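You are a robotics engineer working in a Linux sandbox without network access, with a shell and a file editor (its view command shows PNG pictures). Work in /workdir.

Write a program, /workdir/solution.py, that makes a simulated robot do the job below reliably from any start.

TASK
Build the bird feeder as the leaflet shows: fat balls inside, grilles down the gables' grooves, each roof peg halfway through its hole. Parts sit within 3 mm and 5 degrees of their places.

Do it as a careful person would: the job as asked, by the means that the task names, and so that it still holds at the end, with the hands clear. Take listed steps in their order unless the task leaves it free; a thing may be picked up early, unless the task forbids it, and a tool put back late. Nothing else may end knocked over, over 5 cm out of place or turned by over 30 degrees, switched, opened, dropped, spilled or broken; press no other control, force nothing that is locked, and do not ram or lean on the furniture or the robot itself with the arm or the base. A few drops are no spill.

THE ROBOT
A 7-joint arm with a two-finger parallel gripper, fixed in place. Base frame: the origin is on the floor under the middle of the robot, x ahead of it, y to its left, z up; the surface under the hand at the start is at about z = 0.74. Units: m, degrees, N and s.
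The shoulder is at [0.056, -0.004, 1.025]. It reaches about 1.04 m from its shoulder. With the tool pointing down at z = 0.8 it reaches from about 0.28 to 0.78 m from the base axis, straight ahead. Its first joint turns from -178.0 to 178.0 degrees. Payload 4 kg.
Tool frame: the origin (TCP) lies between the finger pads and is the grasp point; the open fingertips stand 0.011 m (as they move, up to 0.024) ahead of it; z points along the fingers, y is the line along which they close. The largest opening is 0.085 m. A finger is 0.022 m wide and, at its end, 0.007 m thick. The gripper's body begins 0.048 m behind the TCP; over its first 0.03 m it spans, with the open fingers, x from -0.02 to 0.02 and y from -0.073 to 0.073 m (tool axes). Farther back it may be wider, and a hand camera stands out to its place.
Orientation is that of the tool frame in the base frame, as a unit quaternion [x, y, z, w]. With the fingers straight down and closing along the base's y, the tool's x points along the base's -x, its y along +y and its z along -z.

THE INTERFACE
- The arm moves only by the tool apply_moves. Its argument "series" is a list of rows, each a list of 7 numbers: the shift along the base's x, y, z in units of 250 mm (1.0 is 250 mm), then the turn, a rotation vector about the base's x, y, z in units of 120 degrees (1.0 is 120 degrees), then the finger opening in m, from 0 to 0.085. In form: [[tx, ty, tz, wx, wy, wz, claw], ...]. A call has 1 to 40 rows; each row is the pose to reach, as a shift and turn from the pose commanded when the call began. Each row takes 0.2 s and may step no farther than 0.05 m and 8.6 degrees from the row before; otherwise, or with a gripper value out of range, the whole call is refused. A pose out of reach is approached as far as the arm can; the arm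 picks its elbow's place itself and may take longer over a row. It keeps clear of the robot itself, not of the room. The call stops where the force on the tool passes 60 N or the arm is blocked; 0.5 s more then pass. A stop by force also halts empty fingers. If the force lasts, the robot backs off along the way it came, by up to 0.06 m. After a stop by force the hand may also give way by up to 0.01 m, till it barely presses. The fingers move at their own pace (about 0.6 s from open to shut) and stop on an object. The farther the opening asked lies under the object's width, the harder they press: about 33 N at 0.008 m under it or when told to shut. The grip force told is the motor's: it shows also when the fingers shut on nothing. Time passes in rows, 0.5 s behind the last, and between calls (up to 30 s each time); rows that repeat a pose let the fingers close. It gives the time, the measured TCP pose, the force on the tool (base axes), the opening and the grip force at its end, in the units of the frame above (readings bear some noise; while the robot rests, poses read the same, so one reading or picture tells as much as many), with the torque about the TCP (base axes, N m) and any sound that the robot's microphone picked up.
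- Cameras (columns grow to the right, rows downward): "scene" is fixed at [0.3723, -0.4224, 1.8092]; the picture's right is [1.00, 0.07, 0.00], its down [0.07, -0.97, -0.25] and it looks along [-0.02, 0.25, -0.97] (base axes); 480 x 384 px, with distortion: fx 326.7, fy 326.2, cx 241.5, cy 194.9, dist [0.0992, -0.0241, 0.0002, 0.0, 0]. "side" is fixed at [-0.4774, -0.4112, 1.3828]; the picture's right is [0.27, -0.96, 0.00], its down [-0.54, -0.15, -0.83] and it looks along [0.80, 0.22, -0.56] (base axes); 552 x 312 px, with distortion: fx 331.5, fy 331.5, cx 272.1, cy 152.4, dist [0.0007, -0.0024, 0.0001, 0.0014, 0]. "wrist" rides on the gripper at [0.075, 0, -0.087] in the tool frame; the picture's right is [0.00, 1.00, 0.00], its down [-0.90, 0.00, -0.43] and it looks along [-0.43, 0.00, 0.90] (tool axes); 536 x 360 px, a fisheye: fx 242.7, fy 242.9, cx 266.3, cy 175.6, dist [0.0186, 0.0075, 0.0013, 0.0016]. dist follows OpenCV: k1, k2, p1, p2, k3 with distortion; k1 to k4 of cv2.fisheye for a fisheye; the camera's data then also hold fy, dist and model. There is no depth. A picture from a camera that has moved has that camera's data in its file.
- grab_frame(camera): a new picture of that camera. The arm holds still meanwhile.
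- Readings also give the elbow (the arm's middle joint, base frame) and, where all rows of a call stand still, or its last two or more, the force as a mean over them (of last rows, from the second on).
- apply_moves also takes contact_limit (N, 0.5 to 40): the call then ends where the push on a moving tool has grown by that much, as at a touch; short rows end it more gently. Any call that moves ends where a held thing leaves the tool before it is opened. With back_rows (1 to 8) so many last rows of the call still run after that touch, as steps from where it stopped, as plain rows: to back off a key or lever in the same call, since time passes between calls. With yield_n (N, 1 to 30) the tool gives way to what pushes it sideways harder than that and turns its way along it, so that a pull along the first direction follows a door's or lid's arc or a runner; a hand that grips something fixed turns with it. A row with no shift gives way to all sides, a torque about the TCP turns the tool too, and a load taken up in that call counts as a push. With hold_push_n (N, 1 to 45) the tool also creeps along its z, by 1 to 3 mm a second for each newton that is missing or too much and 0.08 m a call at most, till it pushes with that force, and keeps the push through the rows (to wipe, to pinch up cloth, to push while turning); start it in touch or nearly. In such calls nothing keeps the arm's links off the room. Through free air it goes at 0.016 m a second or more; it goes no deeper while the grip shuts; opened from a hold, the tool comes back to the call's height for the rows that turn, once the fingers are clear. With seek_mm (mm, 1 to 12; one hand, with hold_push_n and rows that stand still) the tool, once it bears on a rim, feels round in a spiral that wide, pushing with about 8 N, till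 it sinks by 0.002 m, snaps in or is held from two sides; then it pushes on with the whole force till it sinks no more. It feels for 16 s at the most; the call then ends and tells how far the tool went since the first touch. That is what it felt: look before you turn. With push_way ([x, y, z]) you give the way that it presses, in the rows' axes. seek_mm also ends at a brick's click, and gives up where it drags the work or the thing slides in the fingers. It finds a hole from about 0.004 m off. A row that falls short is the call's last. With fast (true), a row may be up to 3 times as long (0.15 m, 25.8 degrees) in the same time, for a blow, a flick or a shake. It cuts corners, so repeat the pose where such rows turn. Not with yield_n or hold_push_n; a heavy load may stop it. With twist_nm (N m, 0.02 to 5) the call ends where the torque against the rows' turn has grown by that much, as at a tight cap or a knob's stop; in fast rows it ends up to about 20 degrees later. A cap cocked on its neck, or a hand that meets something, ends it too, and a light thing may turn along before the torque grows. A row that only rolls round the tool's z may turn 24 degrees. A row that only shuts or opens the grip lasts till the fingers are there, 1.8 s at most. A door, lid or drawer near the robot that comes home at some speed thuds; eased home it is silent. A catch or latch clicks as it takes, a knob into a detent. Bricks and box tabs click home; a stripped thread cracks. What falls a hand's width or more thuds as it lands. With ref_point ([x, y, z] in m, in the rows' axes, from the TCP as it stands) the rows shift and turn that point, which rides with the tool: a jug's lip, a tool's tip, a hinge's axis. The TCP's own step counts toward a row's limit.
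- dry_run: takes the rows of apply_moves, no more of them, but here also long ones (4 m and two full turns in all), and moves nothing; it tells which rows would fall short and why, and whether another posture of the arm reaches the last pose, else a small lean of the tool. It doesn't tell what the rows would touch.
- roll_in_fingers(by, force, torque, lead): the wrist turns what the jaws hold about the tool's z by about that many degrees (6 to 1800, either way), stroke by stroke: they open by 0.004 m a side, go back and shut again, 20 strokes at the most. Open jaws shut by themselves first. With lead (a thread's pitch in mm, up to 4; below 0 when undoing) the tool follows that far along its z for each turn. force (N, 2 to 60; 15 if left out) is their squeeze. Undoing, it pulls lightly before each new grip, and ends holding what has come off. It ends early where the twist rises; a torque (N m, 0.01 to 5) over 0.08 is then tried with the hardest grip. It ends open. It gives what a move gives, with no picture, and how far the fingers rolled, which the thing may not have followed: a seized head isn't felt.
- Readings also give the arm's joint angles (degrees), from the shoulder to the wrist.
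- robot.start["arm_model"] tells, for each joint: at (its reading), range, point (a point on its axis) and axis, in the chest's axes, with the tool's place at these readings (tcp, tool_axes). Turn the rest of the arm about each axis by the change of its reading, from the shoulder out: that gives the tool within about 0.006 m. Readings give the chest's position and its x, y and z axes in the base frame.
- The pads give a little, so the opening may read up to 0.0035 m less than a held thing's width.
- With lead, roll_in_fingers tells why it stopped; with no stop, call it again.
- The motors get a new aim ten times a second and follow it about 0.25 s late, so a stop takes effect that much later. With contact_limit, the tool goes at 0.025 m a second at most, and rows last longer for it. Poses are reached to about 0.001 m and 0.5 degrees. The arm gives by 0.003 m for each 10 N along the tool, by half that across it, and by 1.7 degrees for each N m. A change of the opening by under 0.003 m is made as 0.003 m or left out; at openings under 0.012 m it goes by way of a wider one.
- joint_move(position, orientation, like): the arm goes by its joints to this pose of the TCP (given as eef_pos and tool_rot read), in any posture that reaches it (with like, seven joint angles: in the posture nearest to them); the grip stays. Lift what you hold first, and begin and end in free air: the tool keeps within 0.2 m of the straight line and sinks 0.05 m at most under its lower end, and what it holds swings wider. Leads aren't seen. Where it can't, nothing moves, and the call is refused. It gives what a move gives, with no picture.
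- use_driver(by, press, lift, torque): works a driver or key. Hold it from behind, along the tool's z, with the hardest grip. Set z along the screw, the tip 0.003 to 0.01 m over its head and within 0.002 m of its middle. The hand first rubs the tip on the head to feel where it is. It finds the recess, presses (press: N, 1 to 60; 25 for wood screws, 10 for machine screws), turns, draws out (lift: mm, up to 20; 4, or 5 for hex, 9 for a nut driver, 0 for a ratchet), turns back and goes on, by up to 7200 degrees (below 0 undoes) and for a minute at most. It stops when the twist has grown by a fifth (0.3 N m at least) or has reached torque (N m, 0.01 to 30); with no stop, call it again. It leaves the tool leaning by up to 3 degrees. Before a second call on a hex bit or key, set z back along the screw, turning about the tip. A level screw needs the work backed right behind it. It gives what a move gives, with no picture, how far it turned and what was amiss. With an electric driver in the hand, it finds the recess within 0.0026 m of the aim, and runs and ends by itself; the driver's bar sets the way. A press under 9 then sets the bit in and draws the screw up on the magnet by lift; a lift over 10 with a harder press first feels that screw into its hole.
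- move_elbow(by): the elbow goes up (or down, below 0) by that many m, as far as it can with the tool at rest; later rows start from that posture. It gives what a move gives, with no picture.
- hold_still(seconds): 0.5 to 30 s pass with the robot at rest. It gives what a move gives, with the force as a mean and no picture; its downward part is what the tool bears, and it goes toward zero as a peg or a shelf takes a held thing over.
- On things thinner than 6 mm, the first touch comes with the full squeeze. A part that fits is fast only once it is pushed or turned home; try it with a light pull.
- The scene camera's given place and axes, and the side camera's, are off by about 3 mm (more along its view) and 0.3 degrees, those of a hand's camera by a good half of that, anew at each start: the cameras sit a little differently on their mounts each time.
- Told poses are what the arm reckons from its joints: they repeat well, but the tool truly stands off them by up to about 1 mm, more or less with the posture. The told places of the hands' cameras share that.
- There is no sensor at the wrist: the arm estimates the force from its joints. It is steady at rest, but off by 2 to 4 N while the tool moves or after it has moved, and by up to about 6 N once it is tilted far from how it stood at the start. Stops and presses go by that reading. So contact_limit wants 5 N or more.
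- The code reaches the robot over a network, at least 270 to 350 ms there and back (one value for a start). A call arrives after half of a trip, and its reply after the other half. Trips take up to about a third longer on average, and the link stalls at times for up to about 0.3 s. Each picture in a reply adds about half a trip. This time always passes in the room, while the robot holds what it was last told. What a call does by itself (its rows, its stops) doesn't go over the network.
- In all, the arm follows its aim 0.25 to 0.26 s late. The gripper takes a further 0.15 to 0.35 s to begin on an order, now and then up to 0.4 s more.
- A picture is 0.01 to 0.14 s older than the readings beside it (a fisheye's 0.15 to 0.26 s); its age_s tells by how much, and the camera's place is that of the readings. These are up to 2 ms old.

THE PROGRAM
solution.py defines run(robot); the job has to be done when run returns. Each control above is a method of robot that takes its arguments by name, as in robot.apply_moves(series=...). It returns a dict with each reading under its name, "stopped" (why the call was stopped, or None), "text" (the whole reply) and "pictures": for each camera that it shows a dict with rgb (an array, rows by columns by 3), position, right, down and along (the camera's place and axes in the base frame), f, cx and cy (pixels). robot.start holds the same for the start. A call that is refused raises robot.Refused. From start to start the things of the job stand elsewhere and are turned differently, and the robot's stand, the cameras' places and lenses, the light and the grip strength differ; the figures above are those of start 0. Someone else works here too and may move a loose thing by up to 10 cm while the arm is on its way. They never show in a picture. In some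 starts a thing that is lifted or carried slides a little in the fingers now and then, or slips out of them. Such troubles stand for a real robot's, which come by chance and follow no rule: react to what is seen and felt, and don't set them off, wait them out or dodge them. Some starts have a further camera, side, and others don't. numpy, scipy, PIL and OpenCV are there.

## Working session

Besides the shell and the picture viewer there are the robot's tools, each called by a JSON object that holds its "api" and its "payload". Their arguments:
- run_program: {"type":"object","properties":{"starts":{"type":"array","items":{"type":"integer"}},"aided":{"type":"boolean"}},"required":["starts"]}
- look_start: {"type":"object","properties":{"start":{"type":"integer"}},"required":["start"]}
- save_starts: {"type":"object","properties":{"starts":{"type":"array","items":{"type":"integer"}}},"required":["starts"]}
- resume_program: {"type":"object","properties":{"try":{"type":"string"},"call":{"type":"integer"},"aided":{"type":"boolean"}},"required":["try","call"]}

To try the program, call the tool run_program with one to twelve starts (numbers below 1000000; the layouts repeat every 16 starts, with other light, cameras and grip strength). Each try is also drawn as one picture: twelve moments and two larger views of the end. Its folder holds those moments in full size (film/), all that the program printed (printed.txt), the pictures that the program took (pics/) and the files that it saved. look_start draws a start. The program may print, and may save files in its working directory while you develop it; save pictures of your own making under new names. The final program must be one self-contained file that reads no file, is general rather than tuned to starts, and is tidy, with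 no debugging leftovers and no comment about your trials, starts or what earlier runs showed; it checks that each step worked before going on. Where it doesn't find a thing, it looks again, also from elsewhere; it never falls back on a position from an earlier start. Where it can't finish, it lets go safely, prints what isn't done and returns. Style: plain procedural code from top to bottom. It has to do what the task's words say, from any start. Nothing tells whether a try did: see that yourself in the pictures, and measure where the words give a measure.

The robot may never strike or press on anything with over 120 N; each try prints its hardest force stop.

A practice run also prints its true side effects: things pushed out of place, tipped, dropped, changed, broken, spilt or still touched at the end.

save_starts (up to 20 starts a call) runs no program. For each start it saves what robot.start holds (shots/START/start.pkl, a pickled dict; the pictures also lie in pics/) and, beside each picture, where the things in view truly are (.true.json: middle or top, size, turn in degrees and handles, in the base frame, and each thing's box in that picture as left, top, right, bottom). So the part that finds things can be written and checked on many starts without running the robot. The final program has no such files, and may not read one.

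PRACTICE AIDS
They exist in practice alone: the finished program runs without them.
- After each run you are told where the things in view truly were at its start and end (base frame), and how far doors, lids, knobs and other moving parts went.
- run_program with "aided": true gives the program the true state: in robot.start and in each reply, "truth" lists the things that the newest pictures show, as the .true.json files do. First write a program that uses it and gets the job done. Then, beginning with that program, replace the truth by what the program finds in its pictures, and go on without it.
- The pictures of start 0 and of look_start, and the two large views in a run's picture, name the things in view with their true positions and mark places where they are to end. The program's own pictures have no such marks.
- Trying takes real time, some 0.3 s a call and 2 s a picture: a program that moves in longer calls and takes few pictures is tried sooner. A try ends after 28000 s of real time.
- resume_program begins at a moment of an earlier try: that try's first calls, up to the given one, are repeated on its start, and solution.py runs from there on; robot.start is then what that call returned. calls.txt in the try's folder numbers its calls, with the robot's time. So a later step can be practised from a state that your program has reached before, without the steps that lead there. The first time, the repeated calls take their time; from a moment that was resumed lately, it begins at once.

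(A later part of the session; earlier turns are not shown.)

```bash
cd /workdir && cat src/f_handle.py
```

```text
# ---------------------------------------------------------------- taking and fitting parts

FINGER_ROOM = np.array(list(product((-14, 0, 14), (-50, -40, 40, 50), (-25, -10, 5))))
SPOTS = sorted(product(range(-315, 330, 45), (-190, -135), (BOARD,)), key=lambda spot: abs(spot[0] + 60))
SPOTS += [(x, 0, 0) for x in (0, 45, -45)]


def standing_gables():
    gables = [part for part in S.parts if part.kind is GABLE and part.seat is not None]
    return sorted(gables, key=lambda gable: gable.seat[0, 3])


def seat_pose(kind, seat):
    """Where a seat is now: on the floor, between the gables or in one of them."""
    gables = standing_gables()
    if kind is PEG:
        gable = gables[int(seat[0, 3] > 0)]
        return gable.pose @ inv(gable.seat) @ seat
    if kind in (GRILLE, ROOF):
        height = 100 if kind is GRILLE else 142
        left, right = (apply(inv(S.floor.pose) @ gable.pose, height * Z) for gable in gables)
        return S.floor.pose @ shift(*(left + right) / 2 - height * Z) @ turn(z=bearing(right - left)) @ seat
    return S.floor.pose @ seat


def way_in(kind, seat):
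    """For the last stretch: where the hand leaves the part, the way it goes there and where it waits before."""
    pose = seat_pose(kind, seat)
    way = pose[:3, 0] if kind is PEG else -S.floor.pose[:3, 2]
    end = shift(*-kind.short * way) @ pose
    wait = -23 * way + 22 * Z if kind is PEG else (-0.35 * seat[0, 3] * (kind is BALL), 0, kind.entry + 24)
    return end, way, shift(*wait) @ end


def tilt_of(T):
    return np.degrees(np.arccos(np.clip(-T[2, 2], -1, 1)))


def best_spin(kind, pose, hold, opening, lifts, obstacles, extra=lambda T: 0, margin=1.0):
    """Of the equal ways to lay a hold on a part, the handiest one that keeps clear: its cost and its spin."""
    solids, best = hand_solids(opening), (np.inf, None)
    tools = [pose @ spin @ hold for spin in kind.spins]
    options = [(0.35 * tilt_of(T) + 0.02 * abs(angles_of(T)[0] - 270), T, spin)
               for T, spin in zip(tools, kind.spins) if tilt_of(T) < 66 and posture(T)]
    for cost, T, spin in sorted(options, key=lambda option: option[0]):
        if cost > best[0]:
            break
        path = [T, T @ shift(z=-20), T @ shift(z=-45)] + [shift(*lift) @ T for lift in lifts]
        gap = clearance(T, solids, obstacles)
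        if gap > margin and all(posture(P) and posture(shift(y=8) @ P) for P in path):
            gap = min([gap] + [clearance(P, solids, obstacles) for P in path[1:]])
            cost += 3 * max(0, 7 - gap) + 40 * max(0, 1 - gap) + extra(T)
            if gap > margin and cost < best[0]:
                best = cost, spin
    return best


def best_landing(kind, seat, hold, obstacles):
    """The cost and spin of the handiest way to seat a part with this hold."""
    end, way, wait = way_in(kind, seat)
    lifts = [(wait - end)[:3, 3], -(kind.entry + 5) * way, -0.5 * kind.entry * way]
    return best_spin(kind, end, hold.tool, hold.width + 7, lifts, obstacles)


def ways_to_take(part, holds, obstacles, views, margin):
    """Those of some grasps by which the hand can take a part from a pose. One that has failed costs more."""
    def risk(T):
        failed = sum(np.exp(-(norm(turn_between(T, tried)) / 25) ** 2) for tried in part.tried)
        return 30 * failed + (60 * clutter(views, apply(T, FINGER_ROOM)) if part.kind is BALL and views else 0)

    plans = []
    for hold, gape in product(holds, (part.kind.gape, part.kind.gape / 2)):
        opening = min(85, hold.width + gape)
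        cost, spin = best_spin(part.kind, part.pose, hold.tool, opening, [35 * Z], obstacles, risk, margin)
        if spin is not None:
            cost += hold.cost + 1.5 * (part.kind.gape - gape)
            plans.append(Record(cost=cost, hold=hold, spin=spin, opening=opening))
    return plans


def plan_grasp(part, seat, views):
    """The handiest grasp that both takes a part and sets it on a seat, or None."""
    obstacles = surroundings(part)
    plans = ways_to_take(part, part.kind.grasps, obstacles, views, 1.0)
    totals = [plan.cost + best_landing(part.kind, seat, plan.hold, obstacles)[0] for plan in plans]
    return plans[np.argmin(totals)] if min(totals, default=np.inf) < np.inf else None


def holding():
    return abs(S.width - S.hold.width) < 5 and S.width > 1.2 and S.reply["finger_force"] > 3


def take(part, plan):
    """Grips a part as planned and lifts it clear."""
    kind, others = part.kind, blockers(part)
    part.tried.append(part.pose @ plan.spin @ plan.hold.tool)
    travel(part.tried[-1] @ shift(z=-45), plan.opening)
    pose, support = fit(kind, part.pose, [look()], (0.7, 0.7, 0.5, 0.2, 0.2, 0.4), None, others, NARROW)
    note('last look', difference(part.pose, pose), round(support, 2), off(kind, pose))
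    if 0 < support < 0.3:
        part.tried.pop()
        raise Trouble(f"the {kind.name} has moved")
    tool = pose @ plan.spin @ plan.hold.tool
    if move(tool, pace=5, contact_limit=8) and norm((S.tool - tool)[:3, 3]) > 2.5:
        move(S.aim @ shift(z=-45), pace=10)
        raise Trouble(f"the hand met something on its way to the {kind.name}")
    move(opening=plan.hold.width - kind.squeeze)
    move(rest=1)
    S.held, S.hold, part.pose = part, plan.hold, pose @ plan.spin
    part.home = part.pose if part.seat is None else part.home
    S.grip = S.grip_taken = shift(*(inv(S.tool) @ tool)[:3, 3] * (1, 0, 1)) @ inv(plan.hold.tool)
    note('gripped', round(S.width, 1), S.reply['finger_force'], difference(S.tool, tool))
    if not holding():
        let_go(plan.opening)
        lose(part, f"the fingers missed the {kind.name}")
    part.tried, part.doubted, part.looks = [], [], 0
    rise, part.seat = 35 + (kind.entry if part.seat is not None else 0), None
    stopped = move(shift(z=rise) @ S.aim, pace=6)
    if stopped:
        raise Trouble(stopped)


def let_go(opening):
    """Opens the fingers and draws them off the part."""
    move(opening=opening)
    move(rest=1)
    S.held = None
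    move(S.aim @ shift(z=-20), S.aim @ shift(z=-45), pace=8)


def check_grip(view):
    """Measures how the held part sits in the fingers now. Gives whether it has slid or turned since the last look."""
    kind, tool, others = S.held.kind, tool_of(view), blockers(S.held)
    shown, whole = (len(visible_edges(kind, tool @ S.grip, view, screens)[0]) for screens in (others, []))
    if shown < 0.7 * whole:
        note('   unseen', kind.name, shown, whole)
        return False
    pose, support = fit(kind, tool @ S.grip_taken, [view], np.add(kind.play, 0.01), tool, others, NARROW)
    slid, better = best_fit(kind, tool @ S.grip, [view], others, kind.sliding, tool, 14) if kind.sliding else (pose, 0)
    note('grip', difference(S.grip_taken, inv(tool) @ pose), round(support, 2), difference(S.grip_taken, inv(tool) @ slid), round(better, 2), off(kind, pose))
    if better > 1.15 * support + 0.03:
        pose, support, S.grip_taken = slid, better, inv(tool) @ slid
    if not holding() or (kind.sliding and support < 0.25):
        raise Trouble(f"the {kind.name} isn't in the fingers as it was")
    before, S.grip = S.grip, inv(tool) @ pose
    change = difference(before, S.grip)
    return norm(change[:3]) > 3 or norm(change[3:]) > 2.5


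def swung(angle):
    """The grip of a grille that has swung by so much between the finger pads."""
    return shift(z=11) @ turn(y=angle) @ shift(z=-11) @ S.grip_taken


def swing_seen(view):
    """How far the grille has swung, told by where a gable's green begins beyond its lower corner."""
    angles = np.arange(-8, 12, 0.25)
    corners = np.array([apply(tool_of(view) @ swung(angle), (84, 0, -40)) for angle in angles])
    green = sample(colour_map(view, "green"), project(view, corners)[0][None])[0]
    note('   swing', angles[np.argmax(np.r_[green[:-1] > 0.5, True])], ''.join(str(int(9 * g)) for g in green[::2]))
    return angles[np.argmax(np.r_[green[:-1] > 0.5, True])]


def show_corner(level, gable, felt):
    """The camera sees a held grille only edge on, so its corner is shown against the top of a gable. A corner that
    is off tells of a swing or, once the lower edge has been felt, of a slide along it. Gives how far it was off."""
    hover, total = shift(*apply(gable.pose, (-4, 0, 175)) - apply(level, (84, 0, -40))) @ level, 0
    for _ in range(4):
        travel(hover @ inv(S.grip))
        angle = swing_seen(look())
        S.grip = S.grip_taken = S.grip_taken @ shift(1.35 * angle) if felt else swung(angle)
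        total += angle
        note('   swung', difference(inv(GRILLE.grasps[0].tool), S.grip), off(GRILLE, S.tool @ S.grip))
        if not holding() or tilt_of(level @ inv(S.grip)) > 22:
            break
        if abs(angle) < 3.5:
            return abs(total)
    raise Trouble("the grille isn't in the fingers as it was")


def feel_edge(level, gable):
    """Touches the grille's lower edge on a gable's top, before and behind the pads, to learn how it hangs."""
    top, sunk = apply(gable.pose, 142 * Z), []
    for x in (3, 53):
        touch = shift(*top - apply(level, (x, 0, -40))) @ level @ inv(S.grip)
        travel(shift(z=25) @ touch)
        if not advance(touch, -Z, 15, 1.5, 6):
            raise Trouble("the grille isn't in the fingers as it was")
        sunk.append(-40 - apply(inv(S.tool @ S.grip), top)[2])
        move(shift(z=25) @ S.aim, pace=6)
    swing = np.degrees((sunk[1] - sunk[0]) / 50)
    note('   felt', np.array(sunk), round(swing, 1))
    S.grip = S.grip_taken = S.grip_taken @ shift(28, 0, -40 - np.mean(sunk)) @ turn(y=swing) @ shift(-28, 0, 40)


def measure_hang(level, doubtful):
    """Measures how the grille hangs in the fingers: by sight and, if it may have slid, by touch as well."""
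    gable = max(standing_gables(), key=lambda gable: (inv(level) @ gable.pose)[0, 3])
    if show_corner(level, gable, False) > 1.5 or doubtful:
        feel_edge(level, gable)
        show_corner(level, gable, True)
        S.hold = Record(tool=inv(S.grip), width=S.hold.width)


def floor_now(views):
    """The floor's pose as the views show it, or as it was if they show too little of it."""
    others = [planes - (0, 0, 0, 3) for planes in blockers(S.floor)]
    samples = sum(len(visible_edges(FLOOR, S.floor_measured, view, others)[0]) for view in views)
    if samples < 60:
        return S.floor.pose
    pose, support = fit(FLOOR, S.floor_measured, views, (0.8, 0.8, 0.3, 0.04, 0.04, 0.3), None, others, (3.5,) + NARROW)
    note('site', difference(S.floor_measured, pose), round(support, 2), samples)
    if support > 0.4:
        return pose
    pose, better = best_fit(FLOOR, pose, views, others, (25, 25, 0.3, 0.04, 0.04, 6), tries=20)
    note('   site again', difference(S.floor_measured, pose), round(better, 2))
    if samples < 150 or better < max(0.5, 1.5 * support):
        return S.floor.pose
    S.floor_measured = pose
    return pose


def check_site(views):
    """Measures the floor and the standing gables afresh; what is fitted already goes along with the floor."""
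    S.floor.pose = floor_now(views)
    for part in S.parts:
        if part.seat is not None:
            part.pose = S.floor.pose @ part.seat
    for gable in standing_gables():
        spread = (0.6, 0.6, 0.4, 0.05, 0.15, 0.4)
        pose, support = fit(GABLE, gable.pose, views, spread, gable.pose, blockers(gable), NARROW)
        note('   gable', difference(gable.pose, pose), round(support, 2))
        if support > 0.3:
            gable.pose = pose


def line_up(target, tip, way):
    """Brings the tool to a pose so closely that the tip, given in the tool's frame, is on its line."""
    stopped = move(target, pace=4, contact_limit=8)
    for _ in range(4):
        miss, twist = apply(target, tip) - apply(S.tool, tip), turn_between(S.tool, target) @ way
        miss, twist = miss - (miss @ way) * way, twist * (abs(twist) > 0.2) * (S.held.kind in (PERCH, GRILLE, ROOF))
        if stopped or (norm(miss) < 0.35 and not twist):
            break
        stopped = move(nudge(S.aim, 0.7 * np.r_[miss, twist * way]))
    return stopped


def first_steps(kind, end, way, camera):
    """The poses by which a part gets its first hold. A long part dips one corner in, wiggles it outward into its
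    place and is then levelled. A peg leans its gable over a little and circles till that drops onto it."""
    lead = kind.lead_in
    if kind is PEG:
        radii = np.sqrt(np.linspace(0, 1, 50)) * 1.7
        spiral = [(4, r * np.cos(15 * r), r * np.sin(15 * r)) for r in radii]
        return [end @ shift(depth - kind.entry, u, v) for depth, u, v in [(-2, 0, 0)] + spiral + [(4, 0, 0)]]
    if lead is None:
        return [shift(*-(kind.entry - depth) * way) @ end for depth in (-1.5, min(6, kind.entry - 1))]
    pivot = shift(*np.multiply(lead.corner, (np.sign(apply(inv(end), camera)[0]), 1, 1)))
    side = np.sign(pivot[0, 3])
    wiggles = [(out, lead.wiggle * (-1) ** k) for k, out in enumerate(np.linspace(-3.5, -1, 5)) if lead.wiggle]
    places = [(-lead.margin, 0, -2, lead.tilt)]
    places += [(out, across, lead.depth, lead.tilt) for out, across in [(-lead.margin, 0)] + wiggles + [(lead.push, 0)]]
    places += [(lead.push, 0, lead.depth, 0), (0, 0, lead.depth, 0)]
    return [end @ shift(side * out, across, kind.entry - depth) @ pivot @ turn(y=side * tilt) @ inv(pivot)
            for out, across, depth, tilt in places]


def leaning_pose(gable, views):
    """A standing gable's pose in the views, free to lean along the floor."""
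    return best_fit(GABLE, gable.pose, views, blockers(gable), (0.4, 0.4, 0.3, 0.1, 2, 0.3))[0]


def gable_gives_way(view, seat):
    """Whether a peg pushes its gable over instead of going into it."""
    gable = standing_gables()[int(seat[0, 3] > 0)]
    pose = leaning_pose(gable, [view])
    note('   gives', apply(inv(gable.pose) @ pose, 125 * Z) - 125 * Z, off(GABLE, pose))
    return apply(inv(gable.pose) @ pose, 125 * Z)[0] > 2.5


def advance(goal, way, beyond, pace, limit):
    """Goes along a way till the tool is so far beyond a goal, or meets something. Gives why it stopped short."""
    left = (goal - S.tool)[:3, 3] @ way + beyond
    return move(shift(*left * way) @ S.aim, pace=pace, contact_limit=limit) if left > 1 else None


def put(part, seat):
    """Carries the held part to its seat, feels it in and lets go. Every other time it feels over a wider patch."""
    kind = part.kind
    spin = best_landing(kind, seat, S.hold, surroundings())[1]
    if spin is None:
        raise Trouble(f"the {kind.name} can't be fitted as it is held")
    shifted, allowed = True, 0 if kind is PEG else 3
    for attempt, (u, v) in enumerate(np.multiply(kind.pecks, (1, 1.6, 1, 2.1)[part.refusals % 4])):
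        end, way, wait = way_in(kind, seat)
        if kind is GRILLE:
            measure_hang(end @ spin, attempt > 0)
        if attempt == 0 or kind is GRILLE:
            travel(wait @ spin @ inv(S.grip))
            check_grip(look())
        if shifted or attempt % 5 == 0 or kind is GRILLE:
            move(shift(*-(kind.entry + 5) * way) @ end @ spin @ inv(S.grip), pace=5, contact_limit=8)
            view = look()
            check_grip(view)
            check_site([view])
            end, way, _ = way_in(kind, seat)
        end, hold = end @ (shift(0, u, v) if kind is PEG else shift(u, v)), spin @ inv(S.grip)
        steps = [pose @ hold for pose in first_steps(kind, end, way, (end @ hold @ MOUNT)[:3, 3])]
        tip = apply(inv(hold), kind.tip)
        stopped = line_up(steps[0], tip, way)
        note('   lined', apply(inv(end) @ S.tool, tip) - kind.tip, turn_between(steps[0], S.tool))
        lag = shift(*(S.aim - steps[0])[:3, 3])
        stopped = stopped or move(*[lag @ step for step in steps[1:]], pace=1.5, contact_limit=8 if kind is PEG else 6)
        shifted = False
        if not stopped:
            view = look()
            shifted = swing_seen(view) > 3 if kind is GRILLE else check_grip(view)
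            shifted = shifted or (kind is PEG and gable_gives_way(view, seat))
        if not (stopped or shifted):
            advance(end @ hold, way, -4, 3, 9) or advance(end @ hold, way, 8 if kind is PEG else 4, 1, 6)
        left = (end @ hold - S.tool)[:3, 3] @ way
        note('put', attempt, round(left, 2), apply(inv(end) @ S.tool, tip) - kind.tip, turn_between(end @ hold, S.tool), S.reply['ft_force'], bool(stopped), shifted)
        if not holding():
            raise Trouble(f"the {kind.name} left the fingers")
        allowed += 4 * (left < kind.entry - 4 and kind is not PEG)
        if left < min(allowed, max(3, kind.entry - 4), 15) and not shifted:
            if kind is PEG:
                move(shift(*min(0, left + 1) * way) @ S.aim, pace=2)
            part.pose, part.seat, part.looks = plainest(kind, S.tool @ S.grip), seat, 0
            let_go(S.hold.width + 7)
            return
        move(shift(*-(kind.entry + 4 - left) * way) @ S.aim, pace=4)
    part.refusals += 1
    raise Trouble(f"the {kind.name} doesn't go in")


def put_back(part):
    """Sets the held part down where it lay before. A grille that has swung levels itself on the board."""
    hold = S.hold.tool if part.kind is GRILLE else inv(S.grip)
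    spin = best_spin(part.kind, part.home, hold, min(85, S.hold.width + 7), [34 * Z], surroundings(),
                     lambda T: 0.2 * norm(turn_between(T, S.aim)))[1]
    part.pose = part.home if spin is None else part.home @ spin
    home = part.pose @ hold
    above = risen(shift(z=34) @ home, surroundings())
    travel(above)
    for u, v in 2 * PECKS[:14]:
        move(shift(u, v) @ above, pace=6)
        advance(home, -Z, 2, 2, 7)
        if part.kind not in (GABLE, GRILLE) or (S.tool - home)[2, 3] < 8:
            break
    let_go(S.hold.width + part.kind.gape)


def free_stands(part, obstacles):
    """Free poses in which a part can be set down: in a rack of its kind, on the board or on the feeder's floor."""
    kind = part.kind
    slots = [other.slot for other in S.parts if other.kind is kind and other.slot is not None]
    others = [other for other in S.parts if other is not part and other.pose is not None]
    for pose, slot, yaw in product(kind.in_rack, slots, (0, 180)):
        T = slot @ turn(z=yaw) @ pose
        above = shift(z=4 if pose[2, 2] < 1 else 30) @ T
        if clearance(above, kind.hulls, obstacles) > 2 and overlap(kind, T, others) < 0.2:
            yield T
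    for stand in kind.stands:
        points = apply(stand, kind.shape.points)
        centred = shift(*-(points.min(axis=0) + points.max(axis=0))[:2] / 2, 2 - points[:, 2].min()) @ stand
        poses = (shift(*spot) @ centred for spot in SPOTS)
        yield from islice((T for T in poses if clearance(shift(z=12) @ T, kind.hulls, obstacles) > 11), 5)


def plan_regrasp(part, seat, views):
    """How to take a part that lies awkwardly and where to set it down, so that a few more moves get it to its seat."""
    kind, obstacles = part.kind, surroundings(part)
    holds = kind.grasps + kind.regrasps
    plans, stands = ways_to_take(part, holds, obstacles, views, -2.5), list(free_stands(part, obstacles))
    if not plans or not stands:
        return None, None
    landings = [[best_spin(kind, stand, hold.tool, min(85, hold.width + kind.gape), [40 * Z], obstacles)
                 for hold in holds] for stand in stands]
    costs = np.array([[cost for cost, _ in row] for row in landings])
    to_seat = [best_landing(kind, seat, hold, obstacles)[0] for hold in kind.grasps]
    once_held = seating = np.r_[to_seat, np.full(len(kind.regrasps), np.inf)]
    for _ in range(3):
        from_stand = (costs + [hold.cost for hold in holds] + once_held).min(axis=1)
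        by_stand = costs + from_stand[:, None] + 80
        once_held = np.minimum(seating, by_stand.min(axis=0))
    columns = [next(k for k, hold in enumerate(holds) if hold is plan.hold) for plan in plans]
    totals = by_stand[:, columns] + [plan.cost for plan in plans]
    row, choice = np.unravel_index(totals.argmin(), totals.shape)
    if totals.min() == np.inf:
        return None, None
    note('regrasp', round(totals.min()), len(plans), len(stands), len(holds))
    return plans[choice], stands[row] @ landings[row][columns[choice]][1]


def set_aside(part, seat, views):
    """Moves a part that can't go straight to its seat to a better place."""
    plan, stand = plan_regrasp(part, seat, views)
    if plan is None and part.looks % 3 == 0:
        lose(part, f"there is no way to grip the {part.kind.name}")
    if plan is None:
        raise Trouble(f"there is no way to grip the {part.kind.name}")
    note('stand', p6(stand), plan.hold.width, round(plan.cost, 1), angles_of(part.pose @ plan.spin @ plan.hold.tool), angles_of(stand @ plan.hold.tool))
    take(part, plan)
    travel(shift(z=40) @ stand @ inv(S.grip))
    check_grip(look())
    part.home = stand
    put_back(part)


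def misfit(part):
    """How far a part is off its seat, in mm and degrees. Ways in which its hole or grooves hold it count for less."""
    seat = seat_pose(PEG, part.seat) if part.kind is PEG else S.floor.pose @ part.seat
    free = {"roof peg": (1, 0.5, 0.3), "grille": (0.6, 1, 1)}.get(part.kind.name, 1)
    twins = [np.eye(4)] + [turn(z=180)] * (part.kind is not GABLE)
    angle = min(norm(turn_between(plainest(part.kind, seat @ twin), part.pose)) for twin in twins)
    return norm((seat - part.pose)[:3, 3] * free), angle


def peg_depths(part):
    """How far a peg is beyond halfway, reckoned from its hole as that stands now and from the floor."""
    return np.array([(inv(seat) @ part.pose)[0, 3] for seat in (seat_pose(PEG, part.seat), S.floor.pose @ part.seat)])


def upright_tool(place):
    """The nearer of the two tool poses at a place that point down and close across its x axis."""
    tools = [place @ facing(heading) for heading in (0, 180)]
    return min(tools, key=lambda T: (not posture(T), norm(turn_between(T, S.aim))))


def push_peg(part, by):
    """Pushes a started peg on by so many mm with the shut fingers."""
    goal = seat_pose(PEG, part.seat) @ shift(peg_depths(part)[0] + by)
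    way, tool = goal[:3, 0], upright_tool(goal @ shift(-part.standoff, 0, fingertip(0) - 2.5))
    start = shift(*-(by + 8) * way) @ tool
    travel(shift(z=40) @ start, opening=0)
    move(rest=2)
    if not move(start, pace=5, contact_limit=8):
        move(tool, pace=1.5, contact_limit=9, rest=2)
    note('pushed', round(by, 1), round(part.standoff, 1), difference(S.tool, tool), S.reply['ft_force'])
    part.pose = plainest(PEG, goal @ shift(max(-by, (S.tool - tool)[:3, 3] @ way)))
    part.looks, part.pushes = 0, part.pushes + 1
    move(shift(*-8 * way) @ S.aim, shift(*45 * Z - 8 * way) @ S.aim, pace=8)


def draw_peg(part, by):
    """Draws a peg that has gone too far back by its outer end."""
    hole = seat_pose(PEG, part.seat)
    tool = upright_tool(hole @ shift(-21.5, 0, fingertip(10) - 3.2))
    travel(shift(z=40) @ tool, opening=22)
    if not move(tool, pace=5, contact_limit=8):
        move(opening=10 - PEG.squeeze)
        move(rest=1)
        move(shift(*-by * hole[:3, 0]) @ S.aim, pace=1.5, contact_limit=12)
        part.pose = shift(*(S.tool - tool)[:3, 3] @ hole[:3, 0] * hole[:3, 0]) @ part.pose
    note('drawn', round(by, 1), difference(S.tool, tool), S.width, S.reply['ft_force'])
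    let_go(22)
```

```bash
cd /workdir && cat thumbs.py; ls runs/043_start5007/pics | grep png | awk 'NR%10==1' | tr '\n' ' '; grep -n "LEAFLET" -A8 src/b_models.py | head -40; grep -n "PERCH" -A6 src/b_models.py | head -60; head -5 runs/043_start5007/calls.txt
```

```text
"""thumbs.py RUN first last [cols] [w]: contact sheet of a try's pictures"""
import sys,glob,cv2,numpy as np
d=sorted(glob.glob(f'runs/{sys.argv[1]}'))[-1];F=sorted(glob.glob(d+'/pics/*_wrist.png'))[int(sys.argv[2]):int(sys.argv[3])]
cols=int(sys.argv[4]) if len(sys.argv)>4 else 10;w=int(sys.argv[5]) if len(sys.argv)>5 else 160
ims=[]
for k,f in enumerate(F):
    im=cv2.imread(f)[:300,68:468];im=cv2.resize(im,(w,w*3//4),interpolation=cv2.INTER_AREA)
    t=str(k+int(sys.argv[2]));cv2.putText(im,t,(2,12),0,0.45,(0,0,0),3);cv2.putText(im,t,(2,12),0,0.45,(255,255,255),1);ims.append(im)
while len(ims)%cols: ims.append(ims[0]*0)
cv2.imwrite('v/o.png',np.vstack([np.hstack(ims[k:k+cols]) for k in range(0,len(ims),cols)]))
000_scene.png 021_wrist.png 049_wrist.png 080_wrist.png 147_wrist.png 194_wrist.png 238_wrist.png 283_wrist.png 306_wrist.png 348_wrist.png 372_wrist.png 414_wrist.png 447_wrist.png 490_wrist.png 523_wrist.png 562_wrist.png 598_wrist.png 645_wrist.png 697_wrist.png 747_wrist.png 797_wrist.png 196:LEAFLET = [(GABLE, shift(-88)), (GABLE, shift(88) @ turn(z=180)),
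197-           (BALL, shift(0, 0, 21)), (BALL, shift(-52, 0, 21)), (BALL, shift(52, 0, 21)),
198-           (PERCH, shift(0, 66, 17)), (PERCH, shift(0, -66, 17)),
199-           (SEED_CUP, shift(-132, 0, 5)), (NUT_CUP, shift(132, 0, 5)),
200-           (GRILLE, shift(0, 31, 40)), (GRILLE, shift(0, -31, 40)),
201-           (ROOF, shift(0, 0, 118)), (PEG, shift(-88, 0, 125)), (PEG, shift(88, 0, 125) @ turn(z=180))]
171:PERCH = rod_kind("perch", 200, 70, (7, 3.5), entry=12,
172-                 lead_in=Record(corner=(100, 0, -5), tilt=3, margin=2.0, push=0.9, depth=7, wiggle=0))
173-PEG = rod_kind("roof peg", 56, 18, (4.5, 3.2), entry=15, short=21, tip=28 * X, sides=((200, 15), (290, 5)),
174-               play=(0.7, 0.5, 0.15, 0.1, 0.2, 0.3), sliding=(3, 0.5, 0.15, 0.1, 0.2, 0.3), pecks=3 * PECKS[:10])
175-SEED_CUP = cup_kind("sunflower seed cup", "red", "dark")
176-NUT_CUP = cup_kind("peanut cup", "yellow", "nutty")
177-GRILLE = kind_of("grille", grille_shape(), "grey", levels=(BOARD,), slack=(14, 4, 1, 1, 1, 2), entry=110, tip=-40 * Z,
--
198:           (PERCH, shift(0, 66, 17)), (PERCH, shift(0, -66, 17)),
199-           (SEED_CUP, shift(-132, 0, 5)), (NUT_CUP, shift(132, 0, 5)),
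200-           (GRILLE, shift(0, 31, 40)), (GRILLE, shift(0, -31, 40)),
201-           (ROOF, shift(0, 0, 118)), (PEG, shift(-88, 0, 125)), (PEG, shift(88, 0, 125) @ turn(z=180))]
1 1.9 s apply_moves
2 9.4 s joint_move
3 9.7 s grab_frame
4 13.6 s apply_moves
5 14.0 s grab_frame
```

```bash
cd /workdir && python thumbs.py 043_start5007 45 125 9 210
```

```text
(no output)
```

View /workdir/v/o.png

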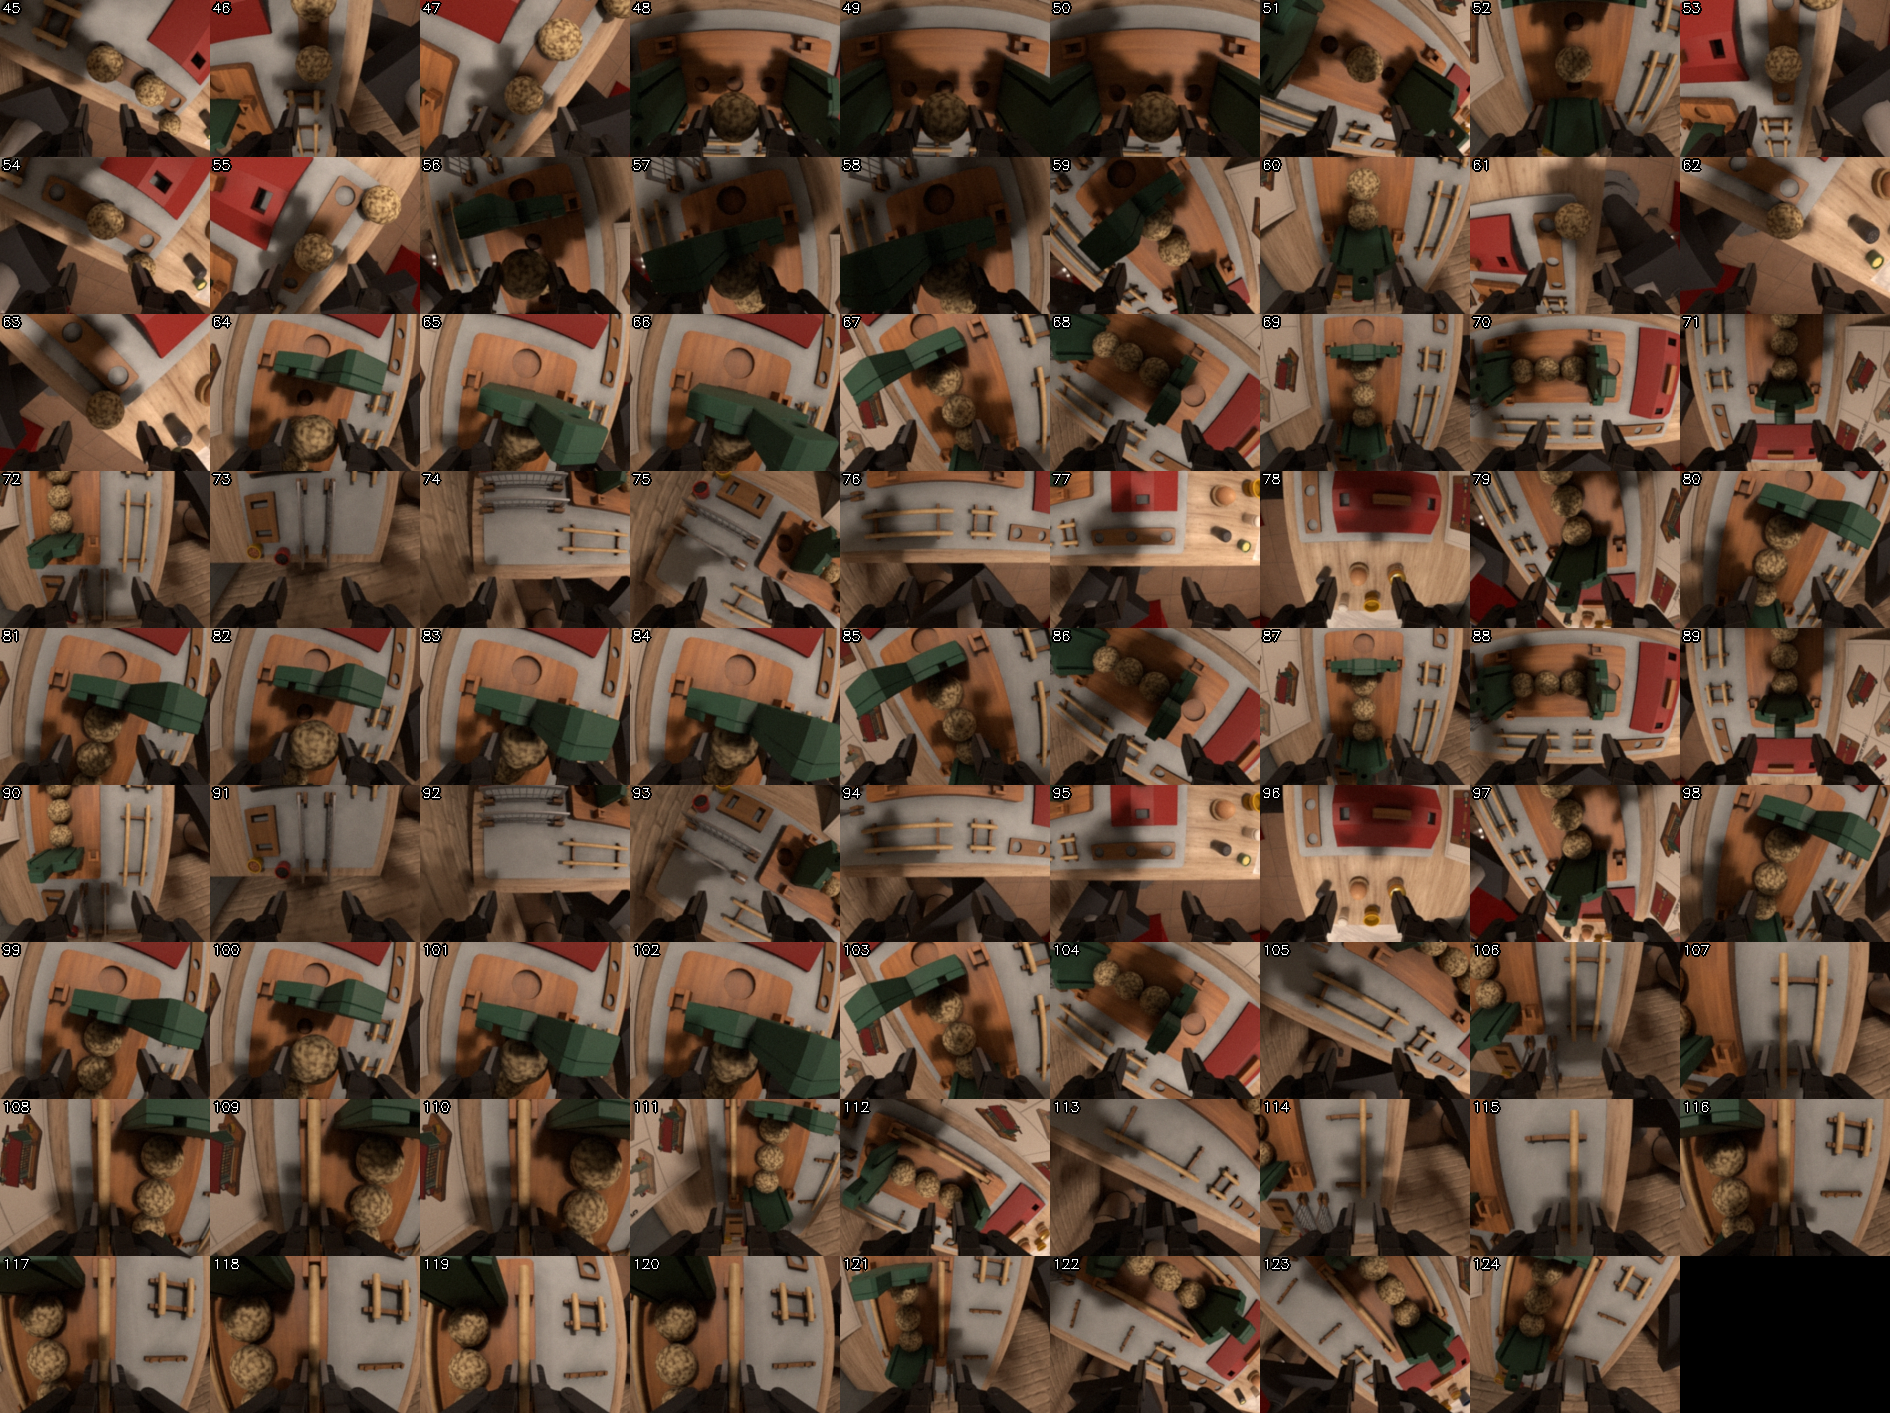

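```bash
cd /workdir && python thumbs.py 043_start5007 116 152 6 315; ls runs/043_start5007/pics/*_wrist.png | sed -n 114,135p | tr '\n' ' '
```

```text
runs/043_start5007/pics/430_wrist.png runs/043_start5007/pics/432_wrist.png runs/043_start5007/pics/434_wrist.png runs/043_start5007/pics/440_wrist.png runs/043_start5007/pics/442_wrist.png runs/043_start5007/pics/447_wrist.png runs/043_start5007/pics/450_wrist.png runs/043_start5007/pics/461_wrist.png runs/043_start5007/pics/471_wrist.png runs/043_start5007/pics/473_wrist.png runs/043_start5007/pics/475_wrist.png runs/043_start5007/pics/477_wrist.png runs/043_start5007/pics/480_wrist.png runs/043_start5007/pics/482_wrist.png runs/043_start5007/pics/484_wrist.png runs/043_start5007/pics/490_wrist.png runs/043_start5007/pics/492_wrist.png runs/043_start5007/pics/499_wrist.png runs/043_start5007/pics/505_wrist.png runs/043_start5007/pics/509_wrist.png runs/043_start5007/pics/512_wrist.png runs/043_start5007/pics/514_wrist.png 
```

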